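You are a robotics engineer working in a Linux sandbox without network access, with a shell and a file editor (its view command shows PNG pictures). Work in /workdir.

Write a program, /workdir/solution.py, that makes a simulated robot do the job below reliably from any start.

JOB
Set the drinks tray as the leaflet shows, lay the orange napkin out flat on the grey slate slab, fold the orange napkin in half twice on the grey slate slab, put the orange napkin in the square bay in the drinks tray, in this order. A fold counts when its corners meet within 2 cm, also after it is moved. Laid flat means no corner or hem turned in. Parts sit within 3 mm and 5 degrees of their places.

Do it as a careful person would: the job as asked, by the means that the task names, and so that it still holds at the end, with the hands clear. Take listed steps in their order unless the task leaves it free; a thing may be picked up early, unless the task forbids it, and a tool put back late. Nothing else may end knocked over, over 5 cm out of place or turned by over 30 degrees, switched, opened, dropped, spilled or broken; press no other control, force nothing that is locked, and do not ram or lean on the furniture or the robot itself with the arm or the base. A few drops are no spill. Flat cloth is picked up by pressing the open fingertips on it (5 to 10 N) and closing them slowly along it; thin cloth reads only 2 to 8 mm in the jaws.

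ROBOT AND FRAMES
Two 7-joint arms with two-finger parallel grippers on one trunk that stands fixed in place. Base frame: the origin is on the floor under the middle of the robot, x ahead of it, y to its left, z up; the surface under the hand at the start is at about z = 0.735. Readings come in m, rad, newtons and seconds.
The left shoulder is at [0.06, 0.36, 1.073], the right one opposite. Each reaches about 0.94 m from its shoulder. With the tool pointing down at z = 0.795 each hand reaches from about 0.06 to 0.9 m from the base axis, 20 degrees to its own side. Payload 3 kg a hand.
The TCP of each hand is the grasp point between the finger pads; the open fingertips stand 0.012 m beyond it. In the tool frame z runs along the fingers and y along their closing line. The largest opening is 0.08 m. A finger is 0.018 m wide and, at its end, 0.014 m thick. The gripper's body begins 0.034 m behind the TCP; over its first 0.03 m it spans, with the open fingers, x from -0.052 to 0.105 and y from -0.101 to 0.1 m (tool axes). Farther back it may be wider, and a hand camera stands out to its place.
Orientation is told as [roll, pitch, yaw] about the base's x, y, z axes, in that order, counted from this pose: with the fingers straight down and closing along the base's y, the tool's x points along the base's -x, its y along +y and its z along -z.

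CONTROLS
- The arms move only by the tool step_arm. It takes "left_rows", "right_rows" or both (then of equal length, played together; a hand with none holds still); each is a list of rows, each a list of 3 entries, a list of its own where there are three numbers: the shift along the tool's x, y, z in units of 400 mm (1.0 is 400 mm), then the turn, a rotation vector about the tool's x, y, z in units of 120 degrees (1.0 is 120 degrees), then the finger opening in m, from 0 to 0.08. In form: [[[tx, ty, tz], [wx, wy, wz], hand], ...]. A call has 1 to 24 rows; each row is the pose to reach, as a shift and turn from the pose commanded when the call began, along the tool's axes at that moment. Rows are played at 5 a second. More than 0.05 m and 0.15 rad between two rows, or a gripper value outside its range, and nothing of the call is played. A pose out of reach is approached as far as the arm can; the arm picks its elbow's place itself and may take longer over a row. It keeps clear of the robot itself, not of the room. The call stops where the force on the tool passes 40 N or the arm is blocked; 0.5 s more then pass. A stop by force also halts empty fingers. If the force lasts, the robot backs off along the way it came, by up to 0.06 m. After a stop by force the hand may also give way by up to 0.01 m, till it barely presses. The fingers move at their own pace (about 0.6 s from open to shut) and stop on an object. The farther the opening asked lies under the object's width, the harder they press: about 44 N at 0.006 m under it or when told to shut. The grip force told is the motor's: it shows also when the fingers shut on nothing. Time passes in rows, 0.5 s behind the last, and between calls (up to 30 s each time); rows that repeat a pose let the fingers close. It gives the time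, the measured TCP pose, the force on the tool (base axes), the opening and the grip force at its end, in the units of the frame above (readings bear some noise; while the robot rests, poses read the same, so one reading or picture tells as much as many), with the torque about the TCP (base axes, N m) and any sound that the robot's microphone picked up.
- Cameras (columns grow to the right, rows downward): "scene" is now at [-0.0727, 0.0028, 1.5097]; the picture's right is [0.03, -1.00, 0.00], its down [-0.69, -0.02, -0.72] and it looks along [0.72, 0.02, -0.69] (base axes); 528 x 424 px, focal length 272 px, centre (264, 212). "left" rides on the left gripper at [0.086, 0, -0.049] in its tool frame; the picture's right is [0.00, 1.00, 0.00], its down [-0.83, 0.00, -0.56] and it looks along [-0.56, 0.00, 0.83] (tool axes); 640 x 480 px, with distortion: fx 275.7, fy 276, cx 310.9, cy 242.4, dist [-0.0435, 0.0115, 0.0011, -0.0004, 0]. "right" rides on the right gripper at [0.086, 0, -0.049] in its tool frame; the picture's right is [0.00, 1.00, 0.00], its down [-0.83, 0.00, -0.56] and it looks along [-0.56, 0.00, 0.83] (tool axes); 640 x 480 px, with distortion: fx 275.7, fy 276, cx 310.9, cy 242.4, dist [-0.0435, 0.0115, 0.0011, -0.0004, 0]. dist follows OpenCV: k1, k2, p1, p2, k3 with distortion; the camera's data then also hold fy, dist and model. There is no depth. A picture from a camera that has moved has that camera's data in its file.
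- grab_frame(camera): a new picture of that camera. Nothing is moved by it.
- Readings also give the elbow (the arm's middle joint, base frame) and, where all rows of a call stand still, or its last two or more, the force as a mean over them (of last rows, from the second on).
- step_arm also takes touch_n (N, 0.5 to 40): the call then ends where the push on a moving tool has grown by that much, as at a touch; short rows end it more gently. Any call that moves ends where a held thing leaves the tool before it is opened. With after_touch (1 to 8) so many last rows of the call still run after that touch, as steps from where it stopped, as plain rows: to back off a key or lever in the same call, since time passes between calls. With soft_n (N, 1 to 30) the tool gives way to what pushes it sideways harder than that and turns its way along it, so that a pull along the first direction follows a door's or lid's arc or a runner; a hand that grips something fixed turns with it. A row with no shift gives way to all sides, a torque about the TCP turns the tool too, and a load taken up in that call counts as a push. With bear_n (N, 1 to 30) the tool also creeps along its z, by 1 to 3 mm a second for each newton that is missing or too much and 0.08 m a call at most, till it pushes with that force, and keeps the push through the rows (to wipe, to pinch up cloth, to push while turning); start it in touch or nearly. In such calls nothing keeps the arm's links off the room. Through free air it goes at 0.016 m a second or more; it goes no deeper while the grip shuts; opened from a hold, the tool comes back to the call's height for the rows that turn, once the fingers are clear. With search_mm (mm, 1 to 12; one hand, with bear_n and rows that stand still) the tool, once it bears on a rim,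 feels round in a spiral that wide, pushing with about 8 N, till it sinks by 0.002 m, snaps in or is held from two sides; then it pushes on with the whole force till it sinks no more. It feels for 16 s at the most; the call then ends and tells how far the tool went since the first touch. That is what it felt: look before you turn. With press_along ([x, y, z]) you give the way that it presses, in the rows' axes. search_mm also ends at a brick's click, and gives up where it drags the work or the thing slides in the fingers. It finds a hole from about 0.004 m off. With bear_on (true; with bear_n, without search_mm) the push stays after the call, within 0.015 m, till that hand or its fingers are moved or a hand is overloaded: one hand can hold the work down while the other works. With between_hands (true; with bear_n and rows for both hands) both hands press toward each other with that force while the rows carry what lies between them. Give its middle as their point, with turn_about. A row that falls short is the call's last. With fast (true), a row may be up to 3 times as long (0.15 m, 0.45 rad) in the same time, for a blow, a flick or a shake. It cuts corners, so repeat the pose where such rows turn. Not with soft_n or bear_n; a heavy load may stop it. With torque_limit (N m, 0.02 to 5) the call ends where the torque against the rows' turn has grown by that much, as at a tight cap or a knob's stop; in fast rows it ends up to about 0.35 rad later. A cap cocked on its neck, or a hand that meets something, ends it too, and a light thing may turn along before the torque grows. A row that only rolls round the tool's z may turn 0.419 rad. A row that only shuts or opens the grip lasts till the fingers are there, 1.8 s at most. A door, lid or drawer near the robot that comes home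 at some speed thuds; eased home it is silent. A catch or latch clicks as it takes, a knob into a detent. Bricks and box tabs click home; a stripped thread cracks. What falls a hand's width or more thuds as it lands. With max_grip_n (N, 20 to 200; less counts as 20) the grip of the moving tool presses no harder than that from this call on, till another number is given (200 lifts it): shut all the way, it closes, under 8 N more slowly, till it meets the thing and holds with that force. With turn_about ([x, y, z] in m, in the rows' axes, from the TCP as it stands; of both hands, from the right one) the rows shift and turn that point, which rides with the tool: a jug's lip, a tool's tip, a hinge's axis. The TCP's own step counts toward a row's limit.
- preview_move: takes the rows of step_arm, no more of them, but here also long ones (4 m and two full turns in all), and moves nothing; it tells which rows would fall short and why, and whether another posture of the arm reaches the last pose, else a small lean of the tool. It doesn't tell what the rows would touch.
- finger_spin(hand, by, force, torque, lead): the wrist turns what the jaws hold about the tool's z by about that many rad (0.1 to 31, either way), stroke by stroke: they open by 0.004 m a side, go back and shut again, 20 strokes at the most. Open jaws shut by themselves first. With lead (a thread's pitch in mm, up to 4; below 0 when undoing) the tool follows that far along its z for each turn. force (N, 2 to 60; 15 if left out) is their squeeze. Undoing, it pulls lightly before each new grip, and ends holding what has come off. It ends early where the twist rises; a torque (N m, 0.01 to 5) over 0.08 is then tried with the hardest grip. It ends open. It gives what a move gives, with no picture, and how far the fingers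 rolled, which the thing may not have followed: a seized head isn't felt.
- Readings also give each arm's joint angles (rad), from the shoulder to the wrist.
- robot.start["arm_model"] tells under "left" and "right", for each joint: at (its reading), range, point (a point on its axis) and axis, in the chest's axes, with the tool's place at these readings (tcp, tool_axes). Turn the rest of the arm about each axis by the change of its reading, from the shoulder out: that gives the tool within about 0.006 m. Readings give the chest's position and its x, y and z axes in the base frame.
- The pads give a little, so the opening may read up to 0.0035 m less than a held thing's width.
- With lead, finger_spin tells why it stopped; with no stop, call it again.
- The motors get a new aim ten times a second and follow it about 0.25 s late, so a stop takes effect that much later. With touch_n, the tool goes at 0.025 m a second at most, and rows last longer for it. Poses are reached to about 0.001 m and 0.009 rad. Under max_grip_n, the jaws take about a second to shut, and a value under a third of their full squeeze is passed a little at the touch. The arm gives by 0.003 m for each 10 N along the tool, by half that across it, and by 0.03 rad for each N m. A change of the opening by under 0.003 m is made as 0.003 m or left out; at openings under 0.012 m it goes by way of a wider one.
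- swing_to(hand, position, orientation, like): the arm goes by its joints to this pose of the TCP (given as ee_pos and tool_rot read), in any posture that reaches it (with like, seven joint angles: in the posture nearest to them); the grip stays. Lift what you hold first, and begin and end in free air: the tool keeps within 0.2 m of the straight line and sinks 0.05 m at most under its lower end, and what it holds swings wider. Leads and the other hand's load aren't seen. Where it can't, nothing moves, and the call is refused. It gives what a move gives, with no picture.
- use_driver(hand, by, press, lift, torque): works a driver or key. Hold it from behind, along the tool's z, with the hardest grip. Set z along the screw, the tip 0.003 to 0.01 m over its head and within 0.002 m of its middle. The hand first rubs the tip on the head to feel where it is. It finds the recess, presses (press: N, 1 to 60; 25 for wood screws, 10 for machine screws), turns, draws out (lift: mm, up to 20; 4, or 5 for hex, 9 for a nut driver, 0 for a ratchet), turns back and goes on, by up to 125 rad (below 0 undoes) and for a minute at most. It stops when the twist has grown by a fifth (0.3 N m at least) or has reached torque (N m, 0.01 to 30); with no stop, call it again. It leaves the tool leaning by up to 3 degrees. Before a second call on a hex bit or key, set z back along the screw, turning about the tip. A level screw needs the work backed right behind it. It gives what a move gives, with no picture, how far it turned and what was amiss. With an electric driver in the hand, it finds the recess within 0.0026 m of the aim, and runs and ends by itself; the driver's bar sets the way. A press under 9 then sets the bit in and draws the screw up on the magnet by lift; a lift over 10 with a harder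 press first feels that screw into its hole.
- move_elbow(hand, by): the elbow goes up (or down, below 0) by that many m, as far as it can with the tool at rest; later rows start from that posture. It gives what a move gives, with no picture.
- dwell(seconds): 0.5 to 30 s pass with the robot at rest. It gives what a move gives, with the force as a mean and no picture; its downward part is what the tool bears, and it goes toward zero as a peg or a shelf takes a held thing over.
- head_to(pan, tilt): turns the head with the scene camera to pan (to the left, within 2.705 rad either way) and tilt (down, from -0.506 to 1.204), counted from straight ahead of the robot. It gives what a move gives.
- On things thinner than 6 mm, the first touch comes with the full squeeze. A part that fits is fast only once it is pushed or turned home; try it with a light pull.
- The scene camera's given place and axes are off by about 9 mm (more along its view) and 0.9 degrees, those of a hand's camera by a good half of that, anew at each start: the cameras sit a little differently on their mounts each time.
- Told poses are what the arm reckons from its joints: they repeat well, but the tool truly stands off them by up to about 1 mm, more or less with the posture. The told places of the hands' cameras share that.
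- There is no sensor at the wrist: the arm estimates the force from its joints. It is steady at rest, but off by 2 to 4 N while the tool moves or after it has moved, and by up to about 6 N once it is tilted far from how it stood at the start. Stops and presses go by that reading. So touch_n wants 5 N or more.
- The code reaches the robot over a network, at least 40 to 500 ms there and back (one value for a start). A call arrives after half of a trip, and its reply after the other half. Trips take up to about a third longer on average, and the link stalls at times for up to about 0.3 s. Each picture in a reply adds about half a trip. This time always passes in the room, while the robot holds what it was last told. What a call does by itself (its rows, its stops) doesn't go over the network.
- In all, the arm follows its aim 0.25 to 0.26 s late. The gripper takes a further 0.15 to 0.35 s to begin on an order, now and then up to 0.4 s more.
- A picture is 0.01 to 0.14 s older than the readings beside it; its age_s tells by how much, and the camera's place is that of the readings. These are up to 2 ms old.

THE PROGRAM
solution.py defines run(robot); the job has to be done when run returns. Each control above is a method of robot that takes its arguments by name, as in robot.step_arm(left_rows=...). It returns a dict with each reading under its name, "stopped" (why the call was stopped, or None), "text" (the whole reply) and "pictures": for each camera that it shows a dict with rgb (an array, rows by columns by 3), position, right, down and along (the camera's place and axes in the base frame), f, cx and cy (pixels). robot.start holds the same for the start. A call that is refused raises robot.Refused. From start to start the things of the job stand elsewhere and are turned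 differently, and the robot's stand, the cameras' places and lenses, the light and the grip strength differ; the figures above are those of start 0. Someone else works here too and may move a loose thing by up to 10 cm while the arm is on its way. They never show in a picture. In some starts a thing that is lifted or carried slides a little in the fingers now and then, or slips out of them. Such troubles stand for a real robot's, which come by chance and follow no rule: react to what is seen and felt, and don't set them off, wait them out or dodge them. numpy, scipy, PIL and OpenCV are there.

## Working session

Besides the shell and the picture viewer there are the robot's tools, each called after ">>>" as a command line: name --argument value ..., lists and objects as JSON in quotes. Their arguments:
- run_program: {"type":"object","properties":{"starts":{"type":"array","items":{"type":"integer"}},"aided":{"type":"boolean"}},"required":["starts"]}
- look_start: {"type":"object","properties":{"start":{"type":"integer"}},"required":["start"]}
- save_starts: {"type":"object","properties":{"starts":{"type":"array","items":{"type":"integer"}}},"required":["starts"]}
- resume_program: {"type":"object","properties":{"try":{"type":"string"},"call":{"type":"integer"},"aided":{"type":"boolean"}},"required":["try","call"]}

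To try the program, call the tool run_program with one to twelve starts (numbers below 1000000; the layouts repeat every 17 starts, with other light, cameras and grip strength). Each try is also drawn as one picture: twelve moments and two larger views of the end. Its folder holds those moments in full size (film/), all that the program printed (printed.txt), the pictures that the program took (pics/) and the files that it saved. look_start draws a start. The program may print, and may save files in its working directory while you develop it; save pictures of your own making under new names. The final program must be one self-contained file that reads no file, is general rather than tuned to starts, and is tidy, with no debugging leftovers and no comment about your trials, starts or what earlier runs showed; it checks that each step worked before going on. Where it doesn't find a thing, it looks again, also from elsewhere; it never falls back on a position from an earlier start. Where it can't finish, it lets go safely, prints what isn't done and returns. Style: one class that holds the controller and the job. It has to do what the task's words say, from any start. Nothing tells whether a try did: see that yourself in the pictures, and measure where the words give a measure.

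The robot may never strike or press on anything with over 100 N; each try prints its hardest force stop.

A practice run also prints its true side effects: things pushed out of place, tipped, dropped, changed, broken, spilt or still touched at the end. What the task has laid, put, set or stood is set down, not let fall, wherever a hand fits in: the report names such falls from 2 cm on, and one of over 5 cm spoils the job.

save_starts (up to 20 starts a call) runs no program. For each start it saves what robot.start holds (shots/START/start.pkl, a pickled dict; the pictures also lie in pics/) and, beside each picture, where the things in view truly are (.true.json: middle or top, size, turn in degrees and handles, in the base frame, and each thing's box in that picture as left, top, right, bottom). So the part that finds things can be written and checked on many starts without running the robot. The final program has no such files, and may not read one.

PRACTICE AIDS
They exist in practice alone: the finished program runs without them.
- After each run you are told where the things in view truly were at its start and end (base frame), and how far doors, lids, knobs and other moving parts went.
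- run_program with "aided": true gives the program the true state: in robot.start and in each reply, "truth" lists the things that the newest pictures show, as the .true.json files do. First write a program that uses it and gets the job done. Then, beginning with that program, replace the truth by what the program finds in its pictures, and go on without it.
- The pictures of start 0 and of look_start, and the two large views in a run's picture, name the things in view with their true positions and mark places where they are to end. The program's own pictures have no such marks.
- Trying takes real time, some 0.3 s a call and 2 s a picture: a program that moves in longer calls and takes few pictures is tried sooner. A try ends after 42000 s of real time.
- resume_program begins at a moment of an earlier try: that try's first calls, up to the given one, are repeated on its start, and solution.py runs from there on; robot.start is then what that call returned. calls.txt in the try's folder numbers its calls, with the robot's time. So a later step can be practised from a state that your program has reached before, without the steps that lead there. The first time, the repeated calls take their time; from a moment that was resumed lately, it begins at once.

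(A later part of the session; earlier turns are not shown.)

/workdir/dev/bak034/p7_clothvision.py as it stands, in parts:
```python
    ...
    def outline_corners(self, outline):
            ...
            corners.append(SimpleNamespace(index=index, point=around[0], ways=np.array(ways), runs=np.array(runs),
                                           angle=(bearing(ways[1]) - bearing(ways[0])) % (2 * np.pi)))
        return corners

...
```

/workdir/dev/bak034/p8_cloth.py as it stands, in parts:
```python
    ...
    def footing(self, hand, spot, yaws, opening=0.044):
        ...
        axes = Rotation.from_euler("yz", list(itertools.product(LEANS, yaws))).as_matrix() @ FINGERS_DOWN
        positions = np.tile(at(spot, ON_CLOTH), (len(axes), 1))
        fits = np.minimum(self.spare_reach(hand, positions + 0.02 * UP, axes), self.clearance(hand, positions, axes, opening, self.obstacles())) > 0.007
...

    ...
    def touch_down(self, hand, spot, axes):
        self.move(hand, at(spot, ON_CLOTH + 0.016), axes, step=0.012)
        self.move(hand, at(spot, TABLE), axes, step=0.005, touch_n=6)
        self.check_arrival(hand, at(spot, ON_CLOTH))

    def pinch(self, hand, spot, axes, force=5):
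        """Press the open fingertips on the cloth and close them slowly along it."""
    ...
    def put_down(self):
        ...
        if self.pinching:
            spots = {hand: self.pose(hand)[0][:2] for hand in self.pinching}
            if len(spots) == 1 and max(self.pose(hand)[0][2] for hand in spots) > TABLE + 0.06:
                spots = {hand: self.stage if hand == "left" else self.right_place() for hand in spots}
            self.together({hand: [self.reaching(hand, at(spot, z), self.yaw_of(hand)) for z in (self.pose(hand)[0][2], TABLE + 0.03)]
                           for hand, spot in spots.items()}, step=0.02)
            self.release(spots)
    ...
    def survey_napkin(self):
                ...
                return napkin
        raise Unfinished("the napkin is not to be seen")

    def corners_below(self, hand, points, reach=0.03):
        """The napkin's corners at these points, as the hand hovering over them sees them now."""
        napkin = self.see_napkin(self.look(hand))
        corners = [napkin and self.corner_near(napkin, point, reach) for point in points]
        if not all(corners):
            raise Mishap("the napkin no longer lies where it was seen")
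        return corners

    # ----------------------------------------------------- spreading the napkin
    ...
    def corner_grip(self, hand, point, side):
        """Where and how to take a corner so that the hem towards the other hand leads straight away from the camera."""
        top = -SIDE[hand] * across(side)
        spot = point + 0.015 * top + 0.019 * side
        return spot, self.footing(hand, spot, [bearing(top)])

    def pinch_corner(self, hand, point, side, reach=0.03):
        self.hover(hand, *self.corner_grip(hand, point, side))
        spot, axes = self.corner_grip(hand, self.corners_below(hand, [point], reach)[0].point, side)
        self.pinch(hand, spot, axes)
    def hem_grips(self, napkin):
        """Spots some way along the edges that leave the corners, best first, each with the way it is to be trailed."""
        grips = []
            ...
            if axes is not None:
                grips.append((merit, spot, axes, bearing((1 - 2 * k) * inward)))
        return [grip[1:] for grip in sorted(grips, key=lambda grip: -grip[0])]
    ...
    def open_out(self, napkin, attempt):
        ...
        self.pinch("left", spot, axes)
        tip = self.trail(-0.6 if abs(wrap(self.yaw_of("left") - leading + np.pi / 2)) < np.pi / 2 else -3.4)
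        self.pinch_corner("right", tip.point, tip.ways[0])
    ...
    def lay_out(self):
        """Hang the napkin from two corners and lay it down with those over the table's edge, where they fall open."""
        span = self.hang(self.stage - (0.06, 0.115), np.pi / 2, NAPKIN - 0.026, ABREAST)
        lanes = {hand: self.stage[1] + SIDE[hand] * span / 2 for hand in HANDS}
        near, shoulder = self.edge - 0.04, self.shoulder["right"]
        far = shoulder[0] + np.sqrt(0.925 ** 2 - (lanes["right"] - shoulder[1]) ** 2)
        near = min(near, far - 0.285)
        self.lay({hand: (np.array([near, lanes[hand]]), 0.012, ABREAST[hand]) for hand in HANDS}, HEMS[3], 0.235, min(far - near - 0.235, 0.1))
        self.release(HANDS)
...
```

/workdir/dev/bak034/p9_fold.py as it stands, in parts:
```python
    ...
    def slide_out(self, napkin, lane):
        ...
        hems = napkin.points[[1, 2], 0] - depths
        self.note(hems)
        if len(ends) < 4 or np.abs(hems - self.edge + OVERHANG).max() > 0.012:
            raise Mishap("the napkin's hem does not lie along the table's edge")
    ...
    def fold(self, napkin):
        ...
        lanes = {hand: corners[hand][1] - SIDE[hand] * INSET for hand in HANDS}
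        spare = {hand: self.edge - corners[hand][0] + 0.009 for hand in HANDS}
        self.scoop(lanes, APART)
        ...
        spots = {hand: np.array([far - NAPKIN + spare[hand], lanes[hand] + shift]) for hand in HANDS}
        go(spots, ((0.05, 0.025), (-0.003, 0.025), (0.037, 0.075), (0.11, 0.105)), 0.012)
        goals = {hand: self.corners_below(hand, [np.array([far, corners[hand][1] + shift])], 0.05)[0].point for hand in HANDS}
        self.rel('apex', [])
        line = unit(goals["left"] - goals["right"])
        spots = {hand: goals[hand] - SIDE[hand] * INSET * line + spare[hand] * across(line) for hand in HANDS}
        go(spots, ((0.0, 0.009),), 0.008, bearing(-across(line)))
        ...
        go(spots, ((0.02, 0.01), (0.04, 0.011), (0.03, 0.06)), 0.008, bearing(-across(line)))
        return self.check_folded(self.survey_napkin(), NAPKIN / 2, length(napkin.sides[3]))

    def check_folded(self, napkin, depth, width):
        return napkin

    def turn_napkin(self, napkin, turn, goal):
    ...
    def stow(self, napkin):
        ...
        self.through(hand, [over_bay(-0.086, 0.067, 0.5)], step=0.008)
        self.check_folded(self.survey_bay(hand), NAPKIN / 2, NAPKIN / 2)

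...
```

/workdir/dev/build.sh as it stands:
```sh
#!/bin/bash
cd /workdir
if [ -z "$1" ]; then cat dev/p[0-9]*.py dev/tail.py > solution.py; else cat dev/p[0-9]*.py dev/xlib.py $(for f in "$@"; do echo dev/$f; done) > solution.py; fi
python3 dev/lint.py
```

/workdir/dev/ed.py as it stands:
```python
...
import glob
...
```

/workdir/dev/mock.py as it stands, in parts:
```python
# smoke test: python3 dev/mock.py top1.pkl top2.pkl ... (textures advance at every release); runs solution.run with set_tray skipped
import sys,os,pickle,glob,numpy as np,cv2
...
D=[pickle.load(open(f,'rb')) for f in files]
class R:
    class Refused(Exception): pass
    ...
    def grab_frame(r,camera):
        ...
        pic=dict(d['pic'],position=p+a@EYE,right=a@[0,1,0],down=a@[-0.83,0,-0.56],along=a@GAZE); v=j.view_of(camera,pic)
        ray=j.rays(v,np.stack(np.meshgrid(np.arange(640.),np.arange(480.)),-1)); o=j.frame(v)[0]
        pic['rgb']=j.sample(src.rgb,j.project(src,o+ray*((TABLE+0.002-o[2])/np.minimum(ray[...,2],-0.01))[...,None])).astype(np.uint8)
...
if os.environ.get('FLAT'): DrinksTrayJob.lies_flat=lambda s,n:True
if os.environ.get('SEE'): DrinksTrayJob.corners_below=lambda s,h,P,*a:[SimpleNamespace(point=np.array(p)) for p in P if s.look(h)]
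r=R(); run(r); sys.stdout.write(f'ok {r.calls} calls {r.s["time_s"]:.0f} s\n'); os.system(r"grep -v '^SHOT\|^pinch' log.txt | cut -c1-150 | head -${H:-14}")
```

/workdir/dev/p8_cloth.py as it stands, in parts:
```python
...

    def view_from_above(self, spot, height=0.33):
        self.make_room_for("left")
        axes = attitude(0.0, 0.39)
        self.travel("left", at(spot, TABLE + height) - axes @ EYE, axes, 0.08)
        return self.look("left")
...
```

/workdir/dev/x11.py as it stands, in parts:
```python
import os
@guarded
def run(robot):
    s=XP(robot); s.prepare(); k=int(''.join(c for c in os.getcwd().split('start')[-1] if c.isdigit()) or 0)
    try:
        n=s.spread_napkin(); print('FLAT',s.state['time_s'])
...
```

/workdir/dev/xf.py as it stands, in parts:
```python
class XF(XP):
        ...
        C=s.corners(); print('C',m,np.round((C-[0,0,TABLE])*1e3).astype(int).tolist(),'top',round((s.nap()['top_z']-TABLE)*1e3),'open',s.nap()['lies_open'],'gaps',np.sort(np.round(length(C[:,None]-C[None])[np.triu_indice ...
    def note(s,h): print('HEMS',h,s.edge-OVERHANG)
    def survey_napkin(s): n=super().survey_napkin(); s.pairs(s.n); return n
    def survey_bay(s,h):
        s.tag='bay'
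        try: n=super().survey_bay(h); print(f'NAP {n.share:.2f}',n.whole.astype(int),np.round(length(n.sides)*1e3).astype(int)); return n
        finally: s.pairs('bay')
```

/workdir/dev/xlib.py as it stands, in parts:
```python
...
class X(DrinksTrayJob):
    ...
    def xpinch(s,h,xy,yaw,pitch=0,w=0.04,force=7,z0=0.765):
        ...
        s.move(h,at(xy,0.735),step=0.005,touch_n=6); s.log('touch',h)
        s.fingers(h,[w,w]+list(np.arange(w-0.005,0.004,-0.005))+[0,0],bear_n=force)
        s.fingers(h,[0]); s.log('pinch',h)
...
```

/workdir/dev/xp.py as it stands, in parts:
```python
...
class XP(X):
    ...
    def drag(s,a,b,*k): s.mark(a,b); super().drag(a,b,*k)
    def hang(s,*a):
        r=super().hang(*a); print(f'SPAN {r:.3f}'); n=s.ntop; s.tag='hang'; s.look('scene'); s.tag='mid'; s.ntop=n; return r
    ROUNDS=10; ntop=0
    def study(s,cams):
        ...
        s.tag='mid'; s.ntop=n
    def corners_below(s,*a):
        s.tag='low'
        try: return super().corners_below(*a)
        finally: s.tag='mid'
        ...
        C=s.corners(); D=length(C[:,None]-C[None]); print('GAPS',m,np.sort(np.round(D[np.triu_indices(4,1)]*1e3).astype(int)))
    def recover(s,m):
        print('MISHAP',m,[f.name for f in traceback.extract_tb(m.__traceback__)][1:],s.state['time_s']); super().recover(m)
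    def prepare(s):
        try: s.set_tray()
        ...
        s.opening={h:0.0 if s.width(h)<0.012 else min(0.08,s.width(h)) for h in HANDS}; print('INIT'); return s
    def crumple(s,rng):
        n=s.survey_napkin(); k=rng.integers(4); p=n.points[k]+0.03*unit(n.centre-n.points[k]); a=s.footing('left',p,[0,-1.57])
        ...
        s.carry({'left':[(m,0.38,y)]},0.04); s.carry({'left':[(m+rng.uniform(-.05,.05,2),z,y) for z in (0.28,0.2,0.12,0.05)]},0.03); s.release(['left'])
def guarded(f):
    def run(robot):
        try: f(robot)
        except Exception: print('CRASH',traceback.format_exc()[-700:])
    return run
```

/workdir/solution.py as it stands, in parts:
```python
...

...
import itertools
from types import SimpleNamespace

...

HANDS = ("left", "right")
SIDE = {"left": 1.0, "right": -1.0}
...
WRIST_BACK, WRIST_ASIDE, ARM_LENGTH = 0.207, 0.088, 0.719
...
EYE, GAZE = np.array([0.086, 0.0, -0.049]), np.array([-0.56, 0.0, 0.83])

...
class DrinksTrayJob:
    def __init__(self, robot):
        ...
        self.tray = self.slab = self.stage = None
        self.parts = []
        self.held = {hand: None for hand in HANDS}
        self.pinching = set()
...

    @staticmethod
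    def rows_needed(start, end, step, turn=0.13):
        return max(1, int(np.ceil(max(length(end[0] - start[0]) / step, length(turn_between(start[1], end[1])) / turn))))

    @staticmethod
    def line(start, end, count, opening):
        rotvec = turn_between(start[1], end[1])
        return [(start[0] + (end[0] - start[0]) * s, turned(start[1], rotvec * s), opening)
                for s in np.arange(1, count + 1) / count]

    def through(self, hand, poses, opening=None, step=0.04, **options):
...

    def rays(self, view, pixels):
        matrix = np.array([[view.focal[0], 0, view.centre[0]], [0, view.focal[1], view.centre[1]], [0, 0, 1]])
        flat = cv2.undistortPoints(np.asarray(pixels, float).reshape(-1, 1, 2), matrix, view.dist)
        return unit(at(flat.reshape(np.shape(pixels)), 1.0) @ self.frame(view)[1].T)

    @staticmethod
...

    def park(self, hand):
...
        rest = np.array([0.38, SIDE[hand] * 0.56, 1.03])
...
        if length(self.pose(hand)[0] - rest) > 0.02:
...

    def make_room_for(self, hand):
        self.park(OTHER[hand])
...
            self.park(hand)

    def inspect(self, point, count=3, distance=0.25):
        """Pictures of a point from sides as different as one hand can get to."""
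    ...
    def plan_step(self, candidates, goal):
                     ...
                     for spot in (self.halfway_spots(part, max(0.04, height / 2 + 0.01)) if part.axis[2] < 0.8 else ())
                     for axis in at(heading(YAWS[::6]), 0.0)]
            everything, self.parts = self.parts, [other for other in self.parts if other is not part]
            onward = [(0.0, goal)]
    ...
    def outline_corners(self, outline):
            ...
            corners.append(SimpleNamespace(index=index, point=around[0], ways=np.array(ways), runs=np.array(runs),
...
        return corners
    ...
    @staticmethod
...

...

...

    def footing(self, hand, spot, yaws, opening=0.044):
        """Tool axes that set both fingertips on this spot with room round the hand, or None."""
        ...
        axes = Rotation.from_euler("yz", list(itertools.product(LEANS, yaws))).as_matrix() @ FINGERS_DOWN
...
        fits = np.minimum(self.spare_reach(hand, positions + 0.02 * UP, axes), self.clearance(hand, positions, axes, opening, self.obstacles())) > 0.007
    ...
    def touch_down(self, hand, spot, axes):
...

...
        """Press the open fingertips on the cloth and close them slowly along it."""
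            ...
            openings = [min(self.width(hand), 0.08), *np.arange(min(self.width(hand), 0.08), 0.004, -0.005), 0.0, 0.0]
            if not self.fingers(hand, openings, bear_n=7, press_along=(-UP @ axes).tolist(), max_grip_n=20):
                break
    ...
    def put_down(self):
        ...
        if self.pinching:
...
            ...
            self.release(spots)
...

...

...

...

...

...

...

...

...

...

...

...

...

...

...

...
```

```bash
cd /workdir && mkdir -p dev/bak034 && cp dev/p[0-9]*.py dev/bak034/ && python3 - <<'E'
def edit(f,*pairs):
    s=open(f).read()
    for a,b in pairs:
        assert s.count(a)==1,(f,a,s.count(a)); s=s.replace(a,b)
    open(f,'w').write(s)
def swap(f,start,end,new):
    s=open(f).read(); a=s.index(start); b=s.index(end,a) if end else len(s); open(f,'w').write(s[:a]+new+s[b:])
open('dev/ed.py','w').write('''def edit(f,*pairs):
    s=open(f).read()
    for a,b in pairs:
        assert s.count(a)==1,(f,a,s.count(a)); s=s.replace(a,b)
    open(f,'w').write(s)
def swap(f,start,end,new):
    s=open(f).read(); a=s.index(start); b=s.index(end,a) if end else len(s); open(f,'w').write(s[:a]+new+s[b:])
import glob
P0,P1,P2,P3,P4,P5,P6,P7,P8,P9=sorted(glob.glob('/workdir/dev/p[0-9]*.py'))
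''')
exec(open('dev/ed.py').read())
edit(P0,("EYE, GAZE =","REST_POSTURE = np.array([-0.6, -0.5, 0.05, 2.7, 0.0, 1.0, -0.8])\nEYE, GAZE ="))
swap(P5,"    def park(","    def inspect(",'''    def park(self, hand):
        """Bring a hand out of the way, and its arm back to an easy posture."""
        rest = np.array([0.38, SIDE[hand] * 0.56, 1.03])
        yaw = float(self.easy_yaw(hand, rest))
        if length(self.pose(hand)[0] - rest) > 0.02:
            self.travel(hand, rest, attitude(yaw))
        if length(self.pose(hand)[0] - rest) < 0.15 and np.abs(self.state[hand + "_joint angles"] - REST_POSTURE).max() > 0.5:
            with contextlib.suppress(self.robot.Refused):
                self.state.update(self.robot.swing_to(hand=hand, position=rest.tolist(), orientation=[0.0, 0.0, yaw], like=REST_POSTURE.tolist()))

    def make_room_for(self, hand):
        self.park(OTHER[hand])
        if abs(self.state[hand + "_joint angles"][2]) > 1.0 and not self.held[hand] and hand not in self.pinching:
            self.park(hand)

''')
edit(P0,("import itertools\n","import contextlib\nimport itertools\n"))
edit(P7,('''    @staticmethod
    def depth_in(''','''    @staticmethod
    def meeting_point(outline, corner):
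        """Where the hems at a corner would meet if its tip were not curled."""
        hems = np.roll(outline, -corner.index, axis=0)[np.arange(9, 29) * [[1], [-1]]]
        normals = across(unit(hems[:, 10:].mean(axis=1) - hems[:, :10].mean(axis=1)))
        point = np.linalg.lstsq(normals, np.sum(normals * hems.mean(axis=1), axis=1), rcond=None)[0]
        return point if length(point - corner.point) < 0.014 else corner.point

    @staticmethod
    def depth_in('''))
edit(P8,
("        positions = np.tile(at(spot, ON_CLOTH), (len(axes), 1))","        positions = np.tile(self.on_cloth(spot), (len(axes), 1))"),
('''    def footing(''','''    def on_cloth(self, spot):
        return at(spot, ON_CLOTH + (TRAY_FLOOR - TABLE) * self.in_bay(spot))

    def footing('''),
('''        self.move(hand, at(spot, ON_CLOTH + 0.016), axes, step=0.012)
        self.move(hand, at(spot, TABLE), axes, step=0.005, touch_n=6)
        self.check_arrival(hand, at(spot, ON_CLOTH))
''','''        self.move(hand, self.on_cloth(spot) + 0.016 * UP, axes, step=0.012)
        self.move(hand, self.on_cloth(spot) - 0.0135 * UP, axes, step=0.005, touch_n=6)
        self.check_arrival(hand, self.on_cloth(spot))
'''),
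("def pinch(self, hand, spot, axes, force=5):","def pinch(self, hand, spot, axes):"),("bear_n=force","bear_n=7"),
("""            spots = {hand: self.pose(hand)[0][:2] for hand in self.pinching}
            if len(spots) == 1 and max(self.pose(hand)[0][2] for hand in spots) > TABLE + 0.06:
                spots = {hand: self.stage if hand == "left" else self.right_place() for hand in spots}
            self.together({hand: [self.reaching(hand, at(spot, z), self.yaw_of(hand)) for z in (self.pose(hand)[0][2], TABLE + 0.03)]
""","""            spots = {hand: np.maximum(self.pose(hand)[0][:2], (self.edge + 0.06, -np.inf)) for hand in self.pinching}
            height = max(TABLE + 0.04, *(self.pose(hand)[0][2] for hand in spots))
            if len(spots) == 1 and height > TABLE + 0.06 and all(spot[1] > self.slab[0, 1] - 0.05 or spot[0] < self.edge + 0.11 for spot in spots.values()):
                spots = {hand: self.stage if hand == "left" else self.right_place() for hand in spots}
            self.together({hand: [self.reaching(hand, at(spot, z), self.yaw_of(hand)) for z in (height, TABLE + 0.035)]
"""),
('''        raise Unfinished("the napkin is not to be seen")
''','''        raise Mishap("the napkin is not on the slab")

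    def find_napkin(self):
        """The napkin on the slab, brought back there if it lies in the bay or before the tray."""
        with contextlib.suppress(Mishap):
            return self.survey_napkin()
        front = np.array([self.edge + 0.08, self.tray[1]])
        for middle in (self.on_tray(BAY_MIDDLE), front + (0, 0.1), front - (0, 0.12)):
            hand = "left" if middle[1] > -0.05 else "right"
            napkin = self.see_round(hand, middle)
            grips = [(spot, self.footing(hand, spot, YAWS[::6], 0.06))
                     for spot in (napkin.centre, *(napkin.centre + napkin.points) / 2)] if napkin else []
            for spot, axes in [grip for grip in grips if grip[1] is not None][:1]:
                self.hover(hand, spot, axes, 0.06)
                self.pinch(hand, spot, axes)
                self.carry({hand: [(stop, 0.38, self.yaw_of(hand)) for stop in (spot, (front[0], spot[1]), self.right_place())]})
                self.put_down()
                return self.survey_napkin()
        raise Unfinished("the napkin is nowhere within reach")

    def see_round(self, hand, middle):
        """What there is of the napkin round a place in the bay or beside the slab."""
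        self.make_room_for(hand)
        axes = attitude(0.0, 0.2)
        self.travel(hand, *self.within_reach(hand, at(middle - (0.06, 0.0), TABLE + 0.26) - axes @ EYE, axes), 0.08)
        area = np.maximum(middle - 0.15, (self.edge + 0.004, -np.inf)), middle + 0.15
        return self.see_napkin(self.look(hand), self.on_cloth(middle)[2] - 0.008, area)
'''),
('''        """The napkin's corners at these points, as the hand hovering over them sees them now."""
        napkin = self.see_napkin(self.look(hand))
        corners = [napkin and self.corner_near(napkin, point, reach) for point in points]
        if not all(corners):
            raise Mishap("the napkin no longer lies where it was seen")
        return corners
''','''        """The napkin's corner at this point, as the hand hovering over it sees it now."""
        napkin = self.see_napkin(self.look(hand))
        corner = napkin and self.corner_near(napkin, point, reach)
        if not corner:
            raise Mishap("the napkin no longer lies where it was seen")
        return corner
'''),
("def corners_below(self, hand, points, reach=0.03):","def corner_below(self, hand, point, reach):"),
("self.corners_below(hand, [point], reach)[0].point","self.corner_below(hand, point, reach).point"),
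('''        """Where and how to take a corner so that the hem towards the other hand leads straight away from the camera."""
        top = -SIDE[hand] * across(side)
        spot = point + 0.015 * top + 0.019 * side
        return spot, self.footing(hand, spot, [bearing(top)])
''','''        """Where and how to take a corner so that a hem, at best that towards the other hand, stands uncreased between the pads."""
        top = -SIDE[hand] * across(side)
        for (along, inward), turn in itertools.product(((top, side), (side, top)), (0.0, 0.3, -0.3)):
            spot = point + 0.013 * along + 0.003 * inward
            axes = self.footing(hand, spot, [bearing(along) + turn])
            if axes is not None:
                break
        return spot, axes
'''),
('''"""Spots some way along the edges that leave the corners, best first, each with the way it is to be trailed."""''','''"""Grips some way along the edges that leave the corners, the best first."""'''),
("grips.append((merit, spot, axes, bearing((1 - 2 * k) * inward)))","grips.append((merit, spot, axes))"),
("YAWS[::6]), 0.0)]\n        spot, axes, leading =","YAWS[::6]))]\n        spot, axes ="),
('''self.trail(-0.6 if abs(wrap(self.yaw_of("left") - leading + np.pi / 2)) < np.pi / 2 else -3.4)''',"self.trail()"),
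("self.stage - (0.06, 0.115), np.pi / 2, NAPKIN - 0.026","self.stage - (0.06, 0.117), np.pi / 2, NAPKIN - 0.022"),
("self.edge - 0.04, self.shoulder","self.edge - 0.05, self.shoulder"),("far - 0.285","far - 0.3"),
("HEMS[3], 0.235, min(far - near - 0.235, 0.1))","HEMS[3], 0.255, min(far - near - 0.255, 0.1))"),
)
swap(P8,"    def trail(","    def hang(",'''    def trail(self):
        """Let the napkin hang from the left hand and lay it down so that its lowest corner lies before the right hand."""
        goal = bend = self.right_place() - (0.035, 0.03)
        for _ in range(3):
            end = bend + (0.05, 0.27)
            self.make_room_for("left")
            self.carry({"left": [((self.pose("left")[0][:2] + self.stage) / 2, 0.3, self.yaw_of("left")), (bend + (0.02, 0.1), 0.39, 0.0),
                                 (bend - (0, 0.25), 0.37, 0.0)]}, 0.035)
            self.carry({"left": [(bend, 0.24, 0.0), (end, 0.05, -0.4)]})
            self.travel("right", at(goal - (0, 0.03), TABLE + 0.19), attitude(ABREAST["right"]), 0.08)
            napkin = self.see_napkin(self.look("right"))
            tip = max(napkin.corners if napkin else [], key=lambda corner: length(corner.point - end), default=None)
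            if not tip or length(tip.point - end) < 0.22:
                break
            if self.corner_grip("right", tip.point, tip.ways[0])[1] is not None:
                return tip
            bend = goal + np.clip(bend - tip.point, -0.03, (0.03, 0.0))
        raise Mishap("no corner of the napkin came within the right hand's reach")

''')
swap(P8,"    def spread_napkin(",None,'''    def spread_napkin(self):
        """Open the napkin, lay it down and draw it smooth, as often as it takes to see it lie flat."""
        goals = self.stage - (0.015, 0) + NAPKIN / 2 * HEMS
        drawn = smoothed = laid = failed = 0
        for _ in range(self.ROUNDS):
            try:
                napkin = self.find_napkin()
                if self.lies_flat(napkin):
                    return napkin
                near_hem = napkin.whole[[0, 3]].all() and abs(length(napkin.sides[3]) - NAPKIN + 0.005) < 0.02
                if napkin.outline[:, 0].min() < self.slab[0, 0] + 0.005 and napkin.share > 0.35 and not drawn:
                    drawn += 1
                    self.draw_hem(napkin, 1, goals[1])
                elif napkin.whole.all() and napkin.share > 0.7 + 0.07 * smoothed and smoothed < 4:
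                    smoothed += 1
                    k = np.sum((goals - napkin.points - napkin.sides / 2) * HEMS, axis=1).argmax()
                    self.draw_hem(napkin, k, goals[k] + 0.008 * HEMS[k])
                elif (near_hem or napkin.share > 0.92) and laid < 2:
                    laid += 1
                    if self.corner_grip("right", napkin.points[0] + (0.01, 0), across(unit(napkin.sides[3])))[1] is None:
                        self.draw_hem(napkin, 3, goals[3] + 0.02 * HEMS[3])
                        continue
                    drawn = smoothed = 0
                    self.take_near_corners(napkin)
                    self.lay_out()
                else:
                    drawn = smoothed = laid = 0
                    self.open_out(napkin, failed // 2)
                    self.lay_out()
                failed = 0
            except Mishap as mishap:
                self.note(mishap)
                failed += 1
                self.put_down()
        raise Unfinished("the napkin does not lie flat")
''')
edit(P7,("""                                           angle=(bearing(ways[1]) - bearing(ways[0])) % (2 * np.pi)))""","""                                           meeting=self.meeting_point(around)))"""),
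('''    def meeting_point(outline, corner):
        """Where the hems at a corner would meet if its tip were not curled."""
        hems = np.roll(outline, -corner.index, axis=0)[np.arange(9, 29) * [[1], [-1]]]''','''    def meeting_point(outline):
        """Where the hems would meet at the corner with which the outline begins, if its tip were not curled."""
        hems = outline[np.arange(9, 29) * [[1], [-1]]]'''),
("return point if length(point - corner.point) < 0.014 else corner.point","return point if length(point - outline[0]) < 0.014 else outline[0]"))
edit(P9,("self.corners_below(hand, [np.array([far, corners[hand][1] + shift])], 0.05)[0].point","self.corner_below(hand, np.array([far, corners[hand][1] + shift]), 0.05).meeting"),
("corners[hand][0] + 0.009","corners[hand][0] + 0.005"),
("far - NAPKIN + spare[hand]","far - NAPKIN + spare[hand]"),
("((0.05, 0.025), (-0.003, 0.025), (0.037, 0.075), (0.11, 0.105))","((0.055, 0.025), (0.0, 0.025), (0.04, 0.075), (0.113, 0.105))"),
("SIDE[hand] * INSET * line","SIDE[hand] * (INSET - 0.004) * line"),
("        self.note(hems)\n","        self.note((hems, self.edge))\n"),
("        return self.check_folded(self.survey_napkin(), NAPKIN / 2, length(napkin.sides[3]))","        return self.check_folded(self.survey_napkin(), NAPKIN / 2 * round(2 * length(napkin.sides[3]) / NAPKIN))"),
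('''    def check_folded(self, napkin, depth, width):
        return napkin
''','''    def check_folded(self, napkin, width):
        """A layer that sticks out or is turned in shows in the outline's size or shape."""
        excess = length(napkin.sides) - [NAPKIN / 2, width] * 2
        frame = napkin.points.astype(np.float32)
        bulge = max(abs(cv2.pointPolygonTest(frame, point.tolist(), True)) for point in napkin.outline)
        self.note((excess, bulge))
        if excess.max() > 0.017 or excess.min() < -0.02 or bulge > 0.016:
            raise Mishap("the napkin's corners do not meet")
        return napkin
'''),
)
swap(P9,"        self.check_folded(self.survey_bay",None,'''        napkin = self.see_round(hand, bay)
        if not napkin or not self.in_bay(self.check_folded(napkin, NAPKIN / 2).outline, -0.004).all():
            raise Mishap("the napkin does not lie within the bay")

    # ------------------------------------------------------------------ the job

    def serve_napkin(self):
        """Spread, fold and stow the napkin, beginning anew if a step spoils it."""
        self.find_slab(self.view_from_above(np.array([0.69, self.tray[1] + 0.37])))
        for _ in range(5):
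            try:
                self.steps_done = 1
                napkin = self.spread_napkin()
                self.steps_done = 2
                napkin = self.turn_napkin(self.fold(napkin), np.pi / 2, np.array([self.slab[0, 0] + 0.15, self.stage[1] - NAPKIN / 4]))
                napkin = self.turn_napkin(self.fold(napkin), np.pi, np.array([self.slab[0, 0] + 0.09, self.stage[1]]))
                self.steps_done = 3
                self.stow(napkin)
                return
            except Mishap as mishap:
                self.note(mishap)
                self.put_down()
        raise Unfinished("the napkin does not stay folded")

    def free_hands(self):
        """Lower what the hands hold till it touches, let go of it and bring them clear."""
        if self.pinching:
            self.put_down()
        for hand in HANDS:
            if self.held[hand]:
                part = self.carried(hand)
                for spot in self.halfway_spots(part, 0.04)[:1]:
                    self.bring(hand, self.pose(hand)[0] + spot - part.foot + 0.04 * UP, self.pose(hand)[1])
                self.move(hand, at(self.pose(hand)[0], TABLE), step=0.005, touch_n=6)
                self.let_go(hand, self.carried(hand))
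        for hand in sorted(HANDS, key=lambda hand: -self.pose(hand)[0][0]):
            self.park(hand)

    def run(self):
        try:
            self.set_tray()
            self.serve_napkin()
        except (Unfinished, self.robot.Refused) as trouble:
            print(f"Not done: {', '.join(STEPS[self.steps_done:])} ({trouble})")
        finally:
            with contextlib.suppress(self.robot.Refused):
                self.free_hands()
''')
edit(P0,("        self.parts = []\n","        self.steps_done = 0\n        self.parts = []\n"),
('HANDS = ("left"','STEPS = ("set the drinks tray", "lay the napkin out flat", "fold the napkin twice", "put the napkin in the bay")\nHANDS = ("left"'))
open('dev/tail.py','w').write('''

def run(robot):
    DrinksTrayJob(robot).run()
''')
open('dev/build.sh','w').write('''#!/bin/bash
cd /workdir
if [ -z "$1" ]; then cat dev/p[0-9]*.py dev/tail.py | sed '/^ *self\\.\\(rel\\|note\\)(/d; s/except Mishap as mishap/except Mishap/; s/self\\.ROUNDS/40/' > solution.py; else cat dev/p[0-9]*.py dev/xlib.py $(for f in "$@"; do echo dev/$f; done) > solution.py; fi
python3 dev/lint.py
''')
edit('dev/xp.py',("def corners_below(s,*a)","def corner_below(s,*a)"),("super().corners_below","super().corner_below"),("ROUNDS=10","ROUNDS=20"),
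("""    def recover(s,m):
        print('MISHAP',m,[f.name for f in traceback.extract_tb(m.__traceback__)][1:],s.state['time_s']); super().recover(m)
""","""    def note(s,m):
        if isinstance(m,Exception): print('MISHAP',m,[f.name for f in traceback.extract_tb(m.__traceback__)][1:],s.state['time_s'])
        else: print('NOTE',*m)
    def find_slab(s,v):
        super().find_slab(v); print('INIT',s.slab.ravel(),s.stage,s.state['time_s']); s.keep()
"""))
swap('dev/xf.py',"    def note(",None,'''    def survey_napkin(s):
        n=super().survey_napkin()
        if s.steps_done>1: s.pairs(s.n)
        return n
    def see_round(s,*a):
        s.tag='bay'; n=super().see_round(*a)
        if n: print(f'NAP {n.share:.2f}',n.whole.astype(int),np.round(length(n.sides)*1e3).astype(int)); s.pairs('bay')
        return n
def traced(name):
    def f(s,*a,**k):
        print('DO',name,s.n,s.state['time_s']); return getattr(XP,name)(s,*a,**k)
    setattr(XF,name,f)
for name in 'open_out take_near_corners lay_out draw_hem fold stow turn_napkin'.split(): traced(name)
def quiet(name):
    g=getattr(XF,name)
    def f(s,*a):
        try: g(s,*a)
        except (IndexError,KeyError,TypeError): print('no truth',a[0])
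    setattr(XF,name,f)
quiet('rel'); quiet('pairs')
''')
open('dev/x11.py','w').write('''@guarded
def run(robot):
    XF(robot).run(); print('END')
''')
E
dev/build.sh; wc -l solution.py; grep -n "\.angle" solution.py; dev/build.sh xp.py xf.py x11.py; ls runs/020_start36/*top.pkl | head -30 | tr '\n' ' '; cat dev/lp.py
```

```text
UNDEFINED {'note', 'ROUNDS', 'rel'}
NAME run STEPS
UNUSED {'run', 'rays'}
1761 solution.py
UNDEFINED {'fold_again', 'fold_once', '__dict__'}
NAME run STEPS
UNUSED {'run', 'rays'}
runs/020_start36/235top.pkl runs/020_start36/242top.pkl runs/020_start36/243top.pkl runs/020_start36/244top.pkl runs/020_start36/250top.pkl runs/020_start36/253top.pkl import sys,re
for r in sys.argv[1:]:
    print('\n==',r,end=''); on=False
    for l in open(f'/workdir/runs/{r}/log.txt'):
        on|=l.startswith('INIT') or l.startswith('CRASH')
        w=l.split()
        if not on or not w: continue
        if w[0]=='SHOT':
            if w[2]=='top': print(f'\n{w[1]}:{w[5] if "open" in l else ""}',end=' ')
        elif w[0]=='NAP': print(''.join(re.findall(r'\[.*?\]',l)[0][1:-1].split()),end=' ')
        elif w[0]=='pinch': print('p%.1f'%(1e3*float(re.findall(r'\] ([\d.]+) ([\d.]+) ',l)[-1][0])),end=' ')
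        elif w[0]=='SPAN': print('S'+w[1][2:],end=' ')
        elif w[0]=='MISHAP': f=re.findall(r"'(\w+)'",l); print('MIS',*[h for h in('left','right') if h in l],'>'.join(x for x in f if x not in('spread_napkin','open_out')).replace('check_',''),end=' ')
        elif w[0][0]=='!':
            if 'changed by as' not in l: print(w[0][:2]+('(lost)' if 'held thing' in l else '(arm)' if 'other arm' in l else '(reach)' if 'reach' in l else '(force)' if 'force' in l else '(?)'),end=' ')
        else: print(re.sub(r'(\.\d{3})\d+',r'\1',l.strip())[:150],end=' ')
print()Traceback (most recent call last):
  File "<stdin>", line 268, in <module>
  File "<string>", line 4, in edit
AssertionError: ('/workdir/dev/p0_head.py', '        self.parts = []\n', 0)
cat: dev/tail.py: No such file or directory
```

```bash
cd /workdir && grep -n "self.parts = \[\]" dev/p*.py; python3 - <<'E'
exec(open('dev/ed.py').read())
edit(P1,("        self.parts = []\n","        self.steps_done = 0\n        self.parts = []\n"))
edit(P0,('HANDS = ("left"','STEPS = ("set the drinks tray", "lay the napkin out flat", "fold the napkin twice", "put the napkin in the bay")\nHANDS = ("left"'))
open('dev/tail.py','w').write('''

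def run(robot):
    DrinksTrayJob(robot).run()
''')
open('dev/build.sh','w').write('''#!/bin/bash
cd /workdir
if [ -z "$1" ]; then cat dev/p[0-9]*.py dev/tail.py | sed '/^ *self\\.\\(rel\\|note\\)(/d; s/except Mishap as mishap/except Mishap/; s/self\\.ROUNDS/40/' > solution.py; else cat dev/p[0-9]*.py dev/xlib.py $(for f in "$@"; do echo dev/$f; done) > solution.py; fi
python3 dev/lint.py
''')
edit('dev/xp.py',("def corners_below(s,*a)","def corner_below(s,*a)"),("super().corners_below","super().corner_below"),("ROUNDS=10","ROUNDS=16"),
("""    def recover(s,m):
        print('MISHAP',m,[f.name for f in traceback.extract_tb(m.__traceback__)][1:],s.state['time_s']); super().recover(m)
""","""    def note(s,m):
        if isinstance(m,Exception): print('MISHAP',m,[f.name for f in traceback.extract_tb(m.__traceback__)][1:],s.state['time_s'])
        else: print('NOTE',*m)
    def find_slab(s,v):
        super().find_slab(v); print('INIT',s.slab.ravel(),s.stage,s.state['time_s']); s.keep()
"""))
swap('dev/xp.py',"    def crumple(","def guarded","")
swap('dev/xf.py',"    def note(",None,'''    def survey_napkin(s):
        n=super().survey_napkin()
        if s.steps_done>1: s.pairs(s.n)
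        return n
    def see_round(s,*a):
        s.tag='bay'; n=super().see_round(*a)
        if n: print(f'NAP {n.share:.2f}',n.whole.astype(int),np.round(length(n.sides)*1e3).astype(int)); s.pairs('bay')
        return n
def traced(name):
    def f(s,*a,**k):
        print('DO',name,s.n,s.state['time_s']); return getattr(XP,name)(s,*a,**k)
    setattr(XF,name,f)
for name in 'open_out take_near_corners lay_out draw_hem fold stow turn_napkin'.split(): traced(name)
def quiet(name):
    g=getattr(XF,name)
    def f(s,*a):
        try: g(s,*a)
        except (IndexError,KeyError,TypeError): print('no truth',a[0])
    setattr(XF,name,f)
quiet('rel'); quiet('pairs')
''')
open('dev/x11.py','w').write('''@guarded
def run(robot):
    XF(robot).run(); print('END')
''')
edit('dev/mock.py',("DrinksTrayJob.corners_below=lambda s,h,P,*a:[SimpleNamespace(point=np.array(p)) for p in P if s.look(h)]","DrinksTrayJob.corner_below=lambda s,h,p,*a:s.look(h) and SimpleNamespace(point=np.array(p),meeting=np.array(p))"),
("r=R(); run(r)","exec(os.environ.get('PATCH',''))\nr=R(); run(r)"),
("ray=j.rays(v,","ray=rays(j,v,"),
("class R:",'''def rays(self, view, pixels):
    matrix = np.array([[view.focal[0], 0, view.centre[0]], [0, view.focal[1], view.centre[1]], [0, 0, 1]])
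    flat = cv2.undistortPoints(np.asarray(pixels, float).reshape(-1, 1, 2), matrix, view.dist)
    return unit(at(flat.reshape(np.shape(pixels)), 1.0) @ self.frame(view)[1].T)
class R:'''))
swap(P2,"    def rays(","    @staticmethod\n    def sample","")
edit('dev/lp.py',("        elif w[0]=='SPAN'","        elif w[0]=='DO': print(w[1][:4].upper(),end=' ')\n        elif w[0] in('REL','NOTE'): pass\n        elif w[0]=='C': print(l[l.index('gaps')+4:].strip(),end=' ')\n        elif w[0]=='SPAN'"),("('spread_napkin','open_out')","('spread_napkin','open_out','f')"))
E
dev/build.sh; wc -l solution.py;  dev/build.sh xp.py xf.py x11.py; R=runs/020_start36; (H=0 SEE=1 PATCH='XF.ROUNDS=4' timeout 500 python3 dev/mock.py $R/235top.pkl $R/242top.pkl $R/243top.pkl 2>&1 | sort | uniq -c | tail -5; grep 'MISHAP\|CRASH\|Not done\|END\|Error' /tmp/mock/log.txt | cut -c1-170)
```

```text
dev/p1_motion.py:11:        self.parts = []
1754 solution.py
      1 ok 92 calls 279 s
      5 short left [0.7509 0.2617 1.047 ]
MISHAP the napkin's hem does not lie along the table's edge ['f', 'fold', 'slide_out'] 171.70000000000005
MISHAP the napkin's hem does not lie along the table's edge ['f', 'fold', 'slide_out'] 195.90000000000006
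MISHAP the napkin's hem does not lie along the table's edge ['f', 'fold', 'slide_out'] 220.10000000000008
MISHAP the napkin's hem does not lie along the table's edge ['f', 'fold', 'slide_out'] 244.3000000000001
MISHAP the napkin's hem does not lie along the table's edge ['f', 'fold', 'slide_out'] 268.50000000000006
Not done: fold the napkin twice, put the napkin in the bay (the napkin does not stay folded)
END
```

```bash
cd /workdir && python3 - <<'E'
exec(open('dev/ed.py').read())
edit(P8,('self.travel("left", at(spot, TABLE + height) - axes @ EYE, axes, 0.08)','self.travel("left", *self.within_reach("left", at(spot, TABLE + 0.33) - axes @ EYE, axes), 0.08)'),("spot, height=0.33)","spot)"))
E
dev/build.sh xp.py xf.py x11.py; R=runs/020_start36; t(){ H=0 SEE=1 PATCH="$1" timeout 500 python3 dev/mock.py ${@:2} 2>&1 | sort | uniq -c | tail -5; grep 'MISHAP\|CRASH\|Not done\|END\|Error\|SPAN\|pinch' /tmp/mock/log.txt | cut -c1-130 | head -12; }; t 'XF.ROUNDS=1; XF.trail=lambda s,g=XF.trail:(contextlib.suppress(Mishap).__enter__(),SimpleNamespace(point=s.right_place()-0.03,ways=[heading(.8)]))[1]' $R/235top.pkl $R/243top.pkl;  t 'XF.ROUNDS=1' $R/235top.pkl; t 'XF.ROUNDS=1' runs/034_start3/025bay.pkl; t 'XF.spread_napkin=XF.survey_napkin; XF.slide_out=lambda s,*a:dict(left=np.array([.495,.33]),right=np.array([.495,.2])); XF.turn_napkin=lambda s,n,*a:n' runs/034_start3/016top.pkl; grep NOTE /tmp/mock/log.txt | head -2
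```

```text
      1 ok 36 calls 134 s
pinch 20.599999999999994 0.5 [0.7119, 0.2769, 0.7485] [0.0, 0.0, -0.733] [0.0, 0.0, 0.0] 0.002 0.0  []
pinch 35.39999999999999 0.6 [0.5848, 0.1179, 0.7485] [0.0, 0.03, 2.371] [0.0, 0.0, 0.0] 0.002 0.1  []
SPAN 0.338
pinch 88.00000000000001 0.9 [0.5715, 0.3701, 0.7485] [0.0, 0.0, -1.543] [0.0, 0.0, 0.0] 0.002 0.0  []
SPAN 0.236
Not done: lay the napkin out flat, fold the napkin twice, put the napkin in the bay (the napkin does not lie flat)
END
      1 ok 42 calls 158 s
pinch 20.599999999999994 0.5 [0.7119, 0.2769, 0.7485] [0.0, 0.0, -0.733] [0.0, 0.0, 0.0] 0.002 0.0  []
pinch 54.29999999999999 0.8 [0.7058, 0.1436, 0.7485] [0.0, 0.39, 2.853] [0.0, 0.0, 0.0] 0.002 0.1  []
SPAN 0.338
pinch 110.70000000000002 1.2 [0.6727, 0.317, 0.7485] [0.0, 0.0, -2.329] [0.0, 0.0, 0.0] 0.002 0.0  []
SPAN 0.236
Not done: lay the napkin out flat, fold the napkin twice, put the napkin in the bay (the napkin does not lie flat)
END
      1 cut: write error: Broken pipe
      1 ok 20 calls 60 s
pinch 21.199999999999996 0.6 [0.8093, 0.0995, 0.7485] [0.0, 0.0, -0.129] [0.0, 0.0, 0.0] 0.002 0.0  []
MISHAP no corner of the napkin came within the right hand's reach ['f', 'open_out', 'trail'] 44.199999999999996
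Not done: lay the napkin out flat, fold the napkin twice, put the napkin in the bay (the napkin does not lie flat)
END
      1 ok 238 calls 1046 s
      5 short left [0.7634 0.0682 0.9899]
MISHAP the napkin does not lie within the bay ['f', 'stow'] 206.40000000000012
MISHAP the napkin does not lie within the bay ['f', 'stow'] 413.30000000000035
MISHAP the napkin does not lie within the bay ['f', 'stow'] 620.1999999999998
MISHAP the napkin does not lie within the bay ['f', 'stow'] 827.0999999999988
MISHAP the napkin does not lie within the bay ['f', 'stow'] 1033.9999999999977
Not done: put the napkin in the bay (the napkin does not stay folded)
END
NOTE [0.0007 0.007  0.0002 0.0024] 0.005457173903496923
NOTE [0.0007 0.007  0.0002 0.0024] 0.005457173903496923
```

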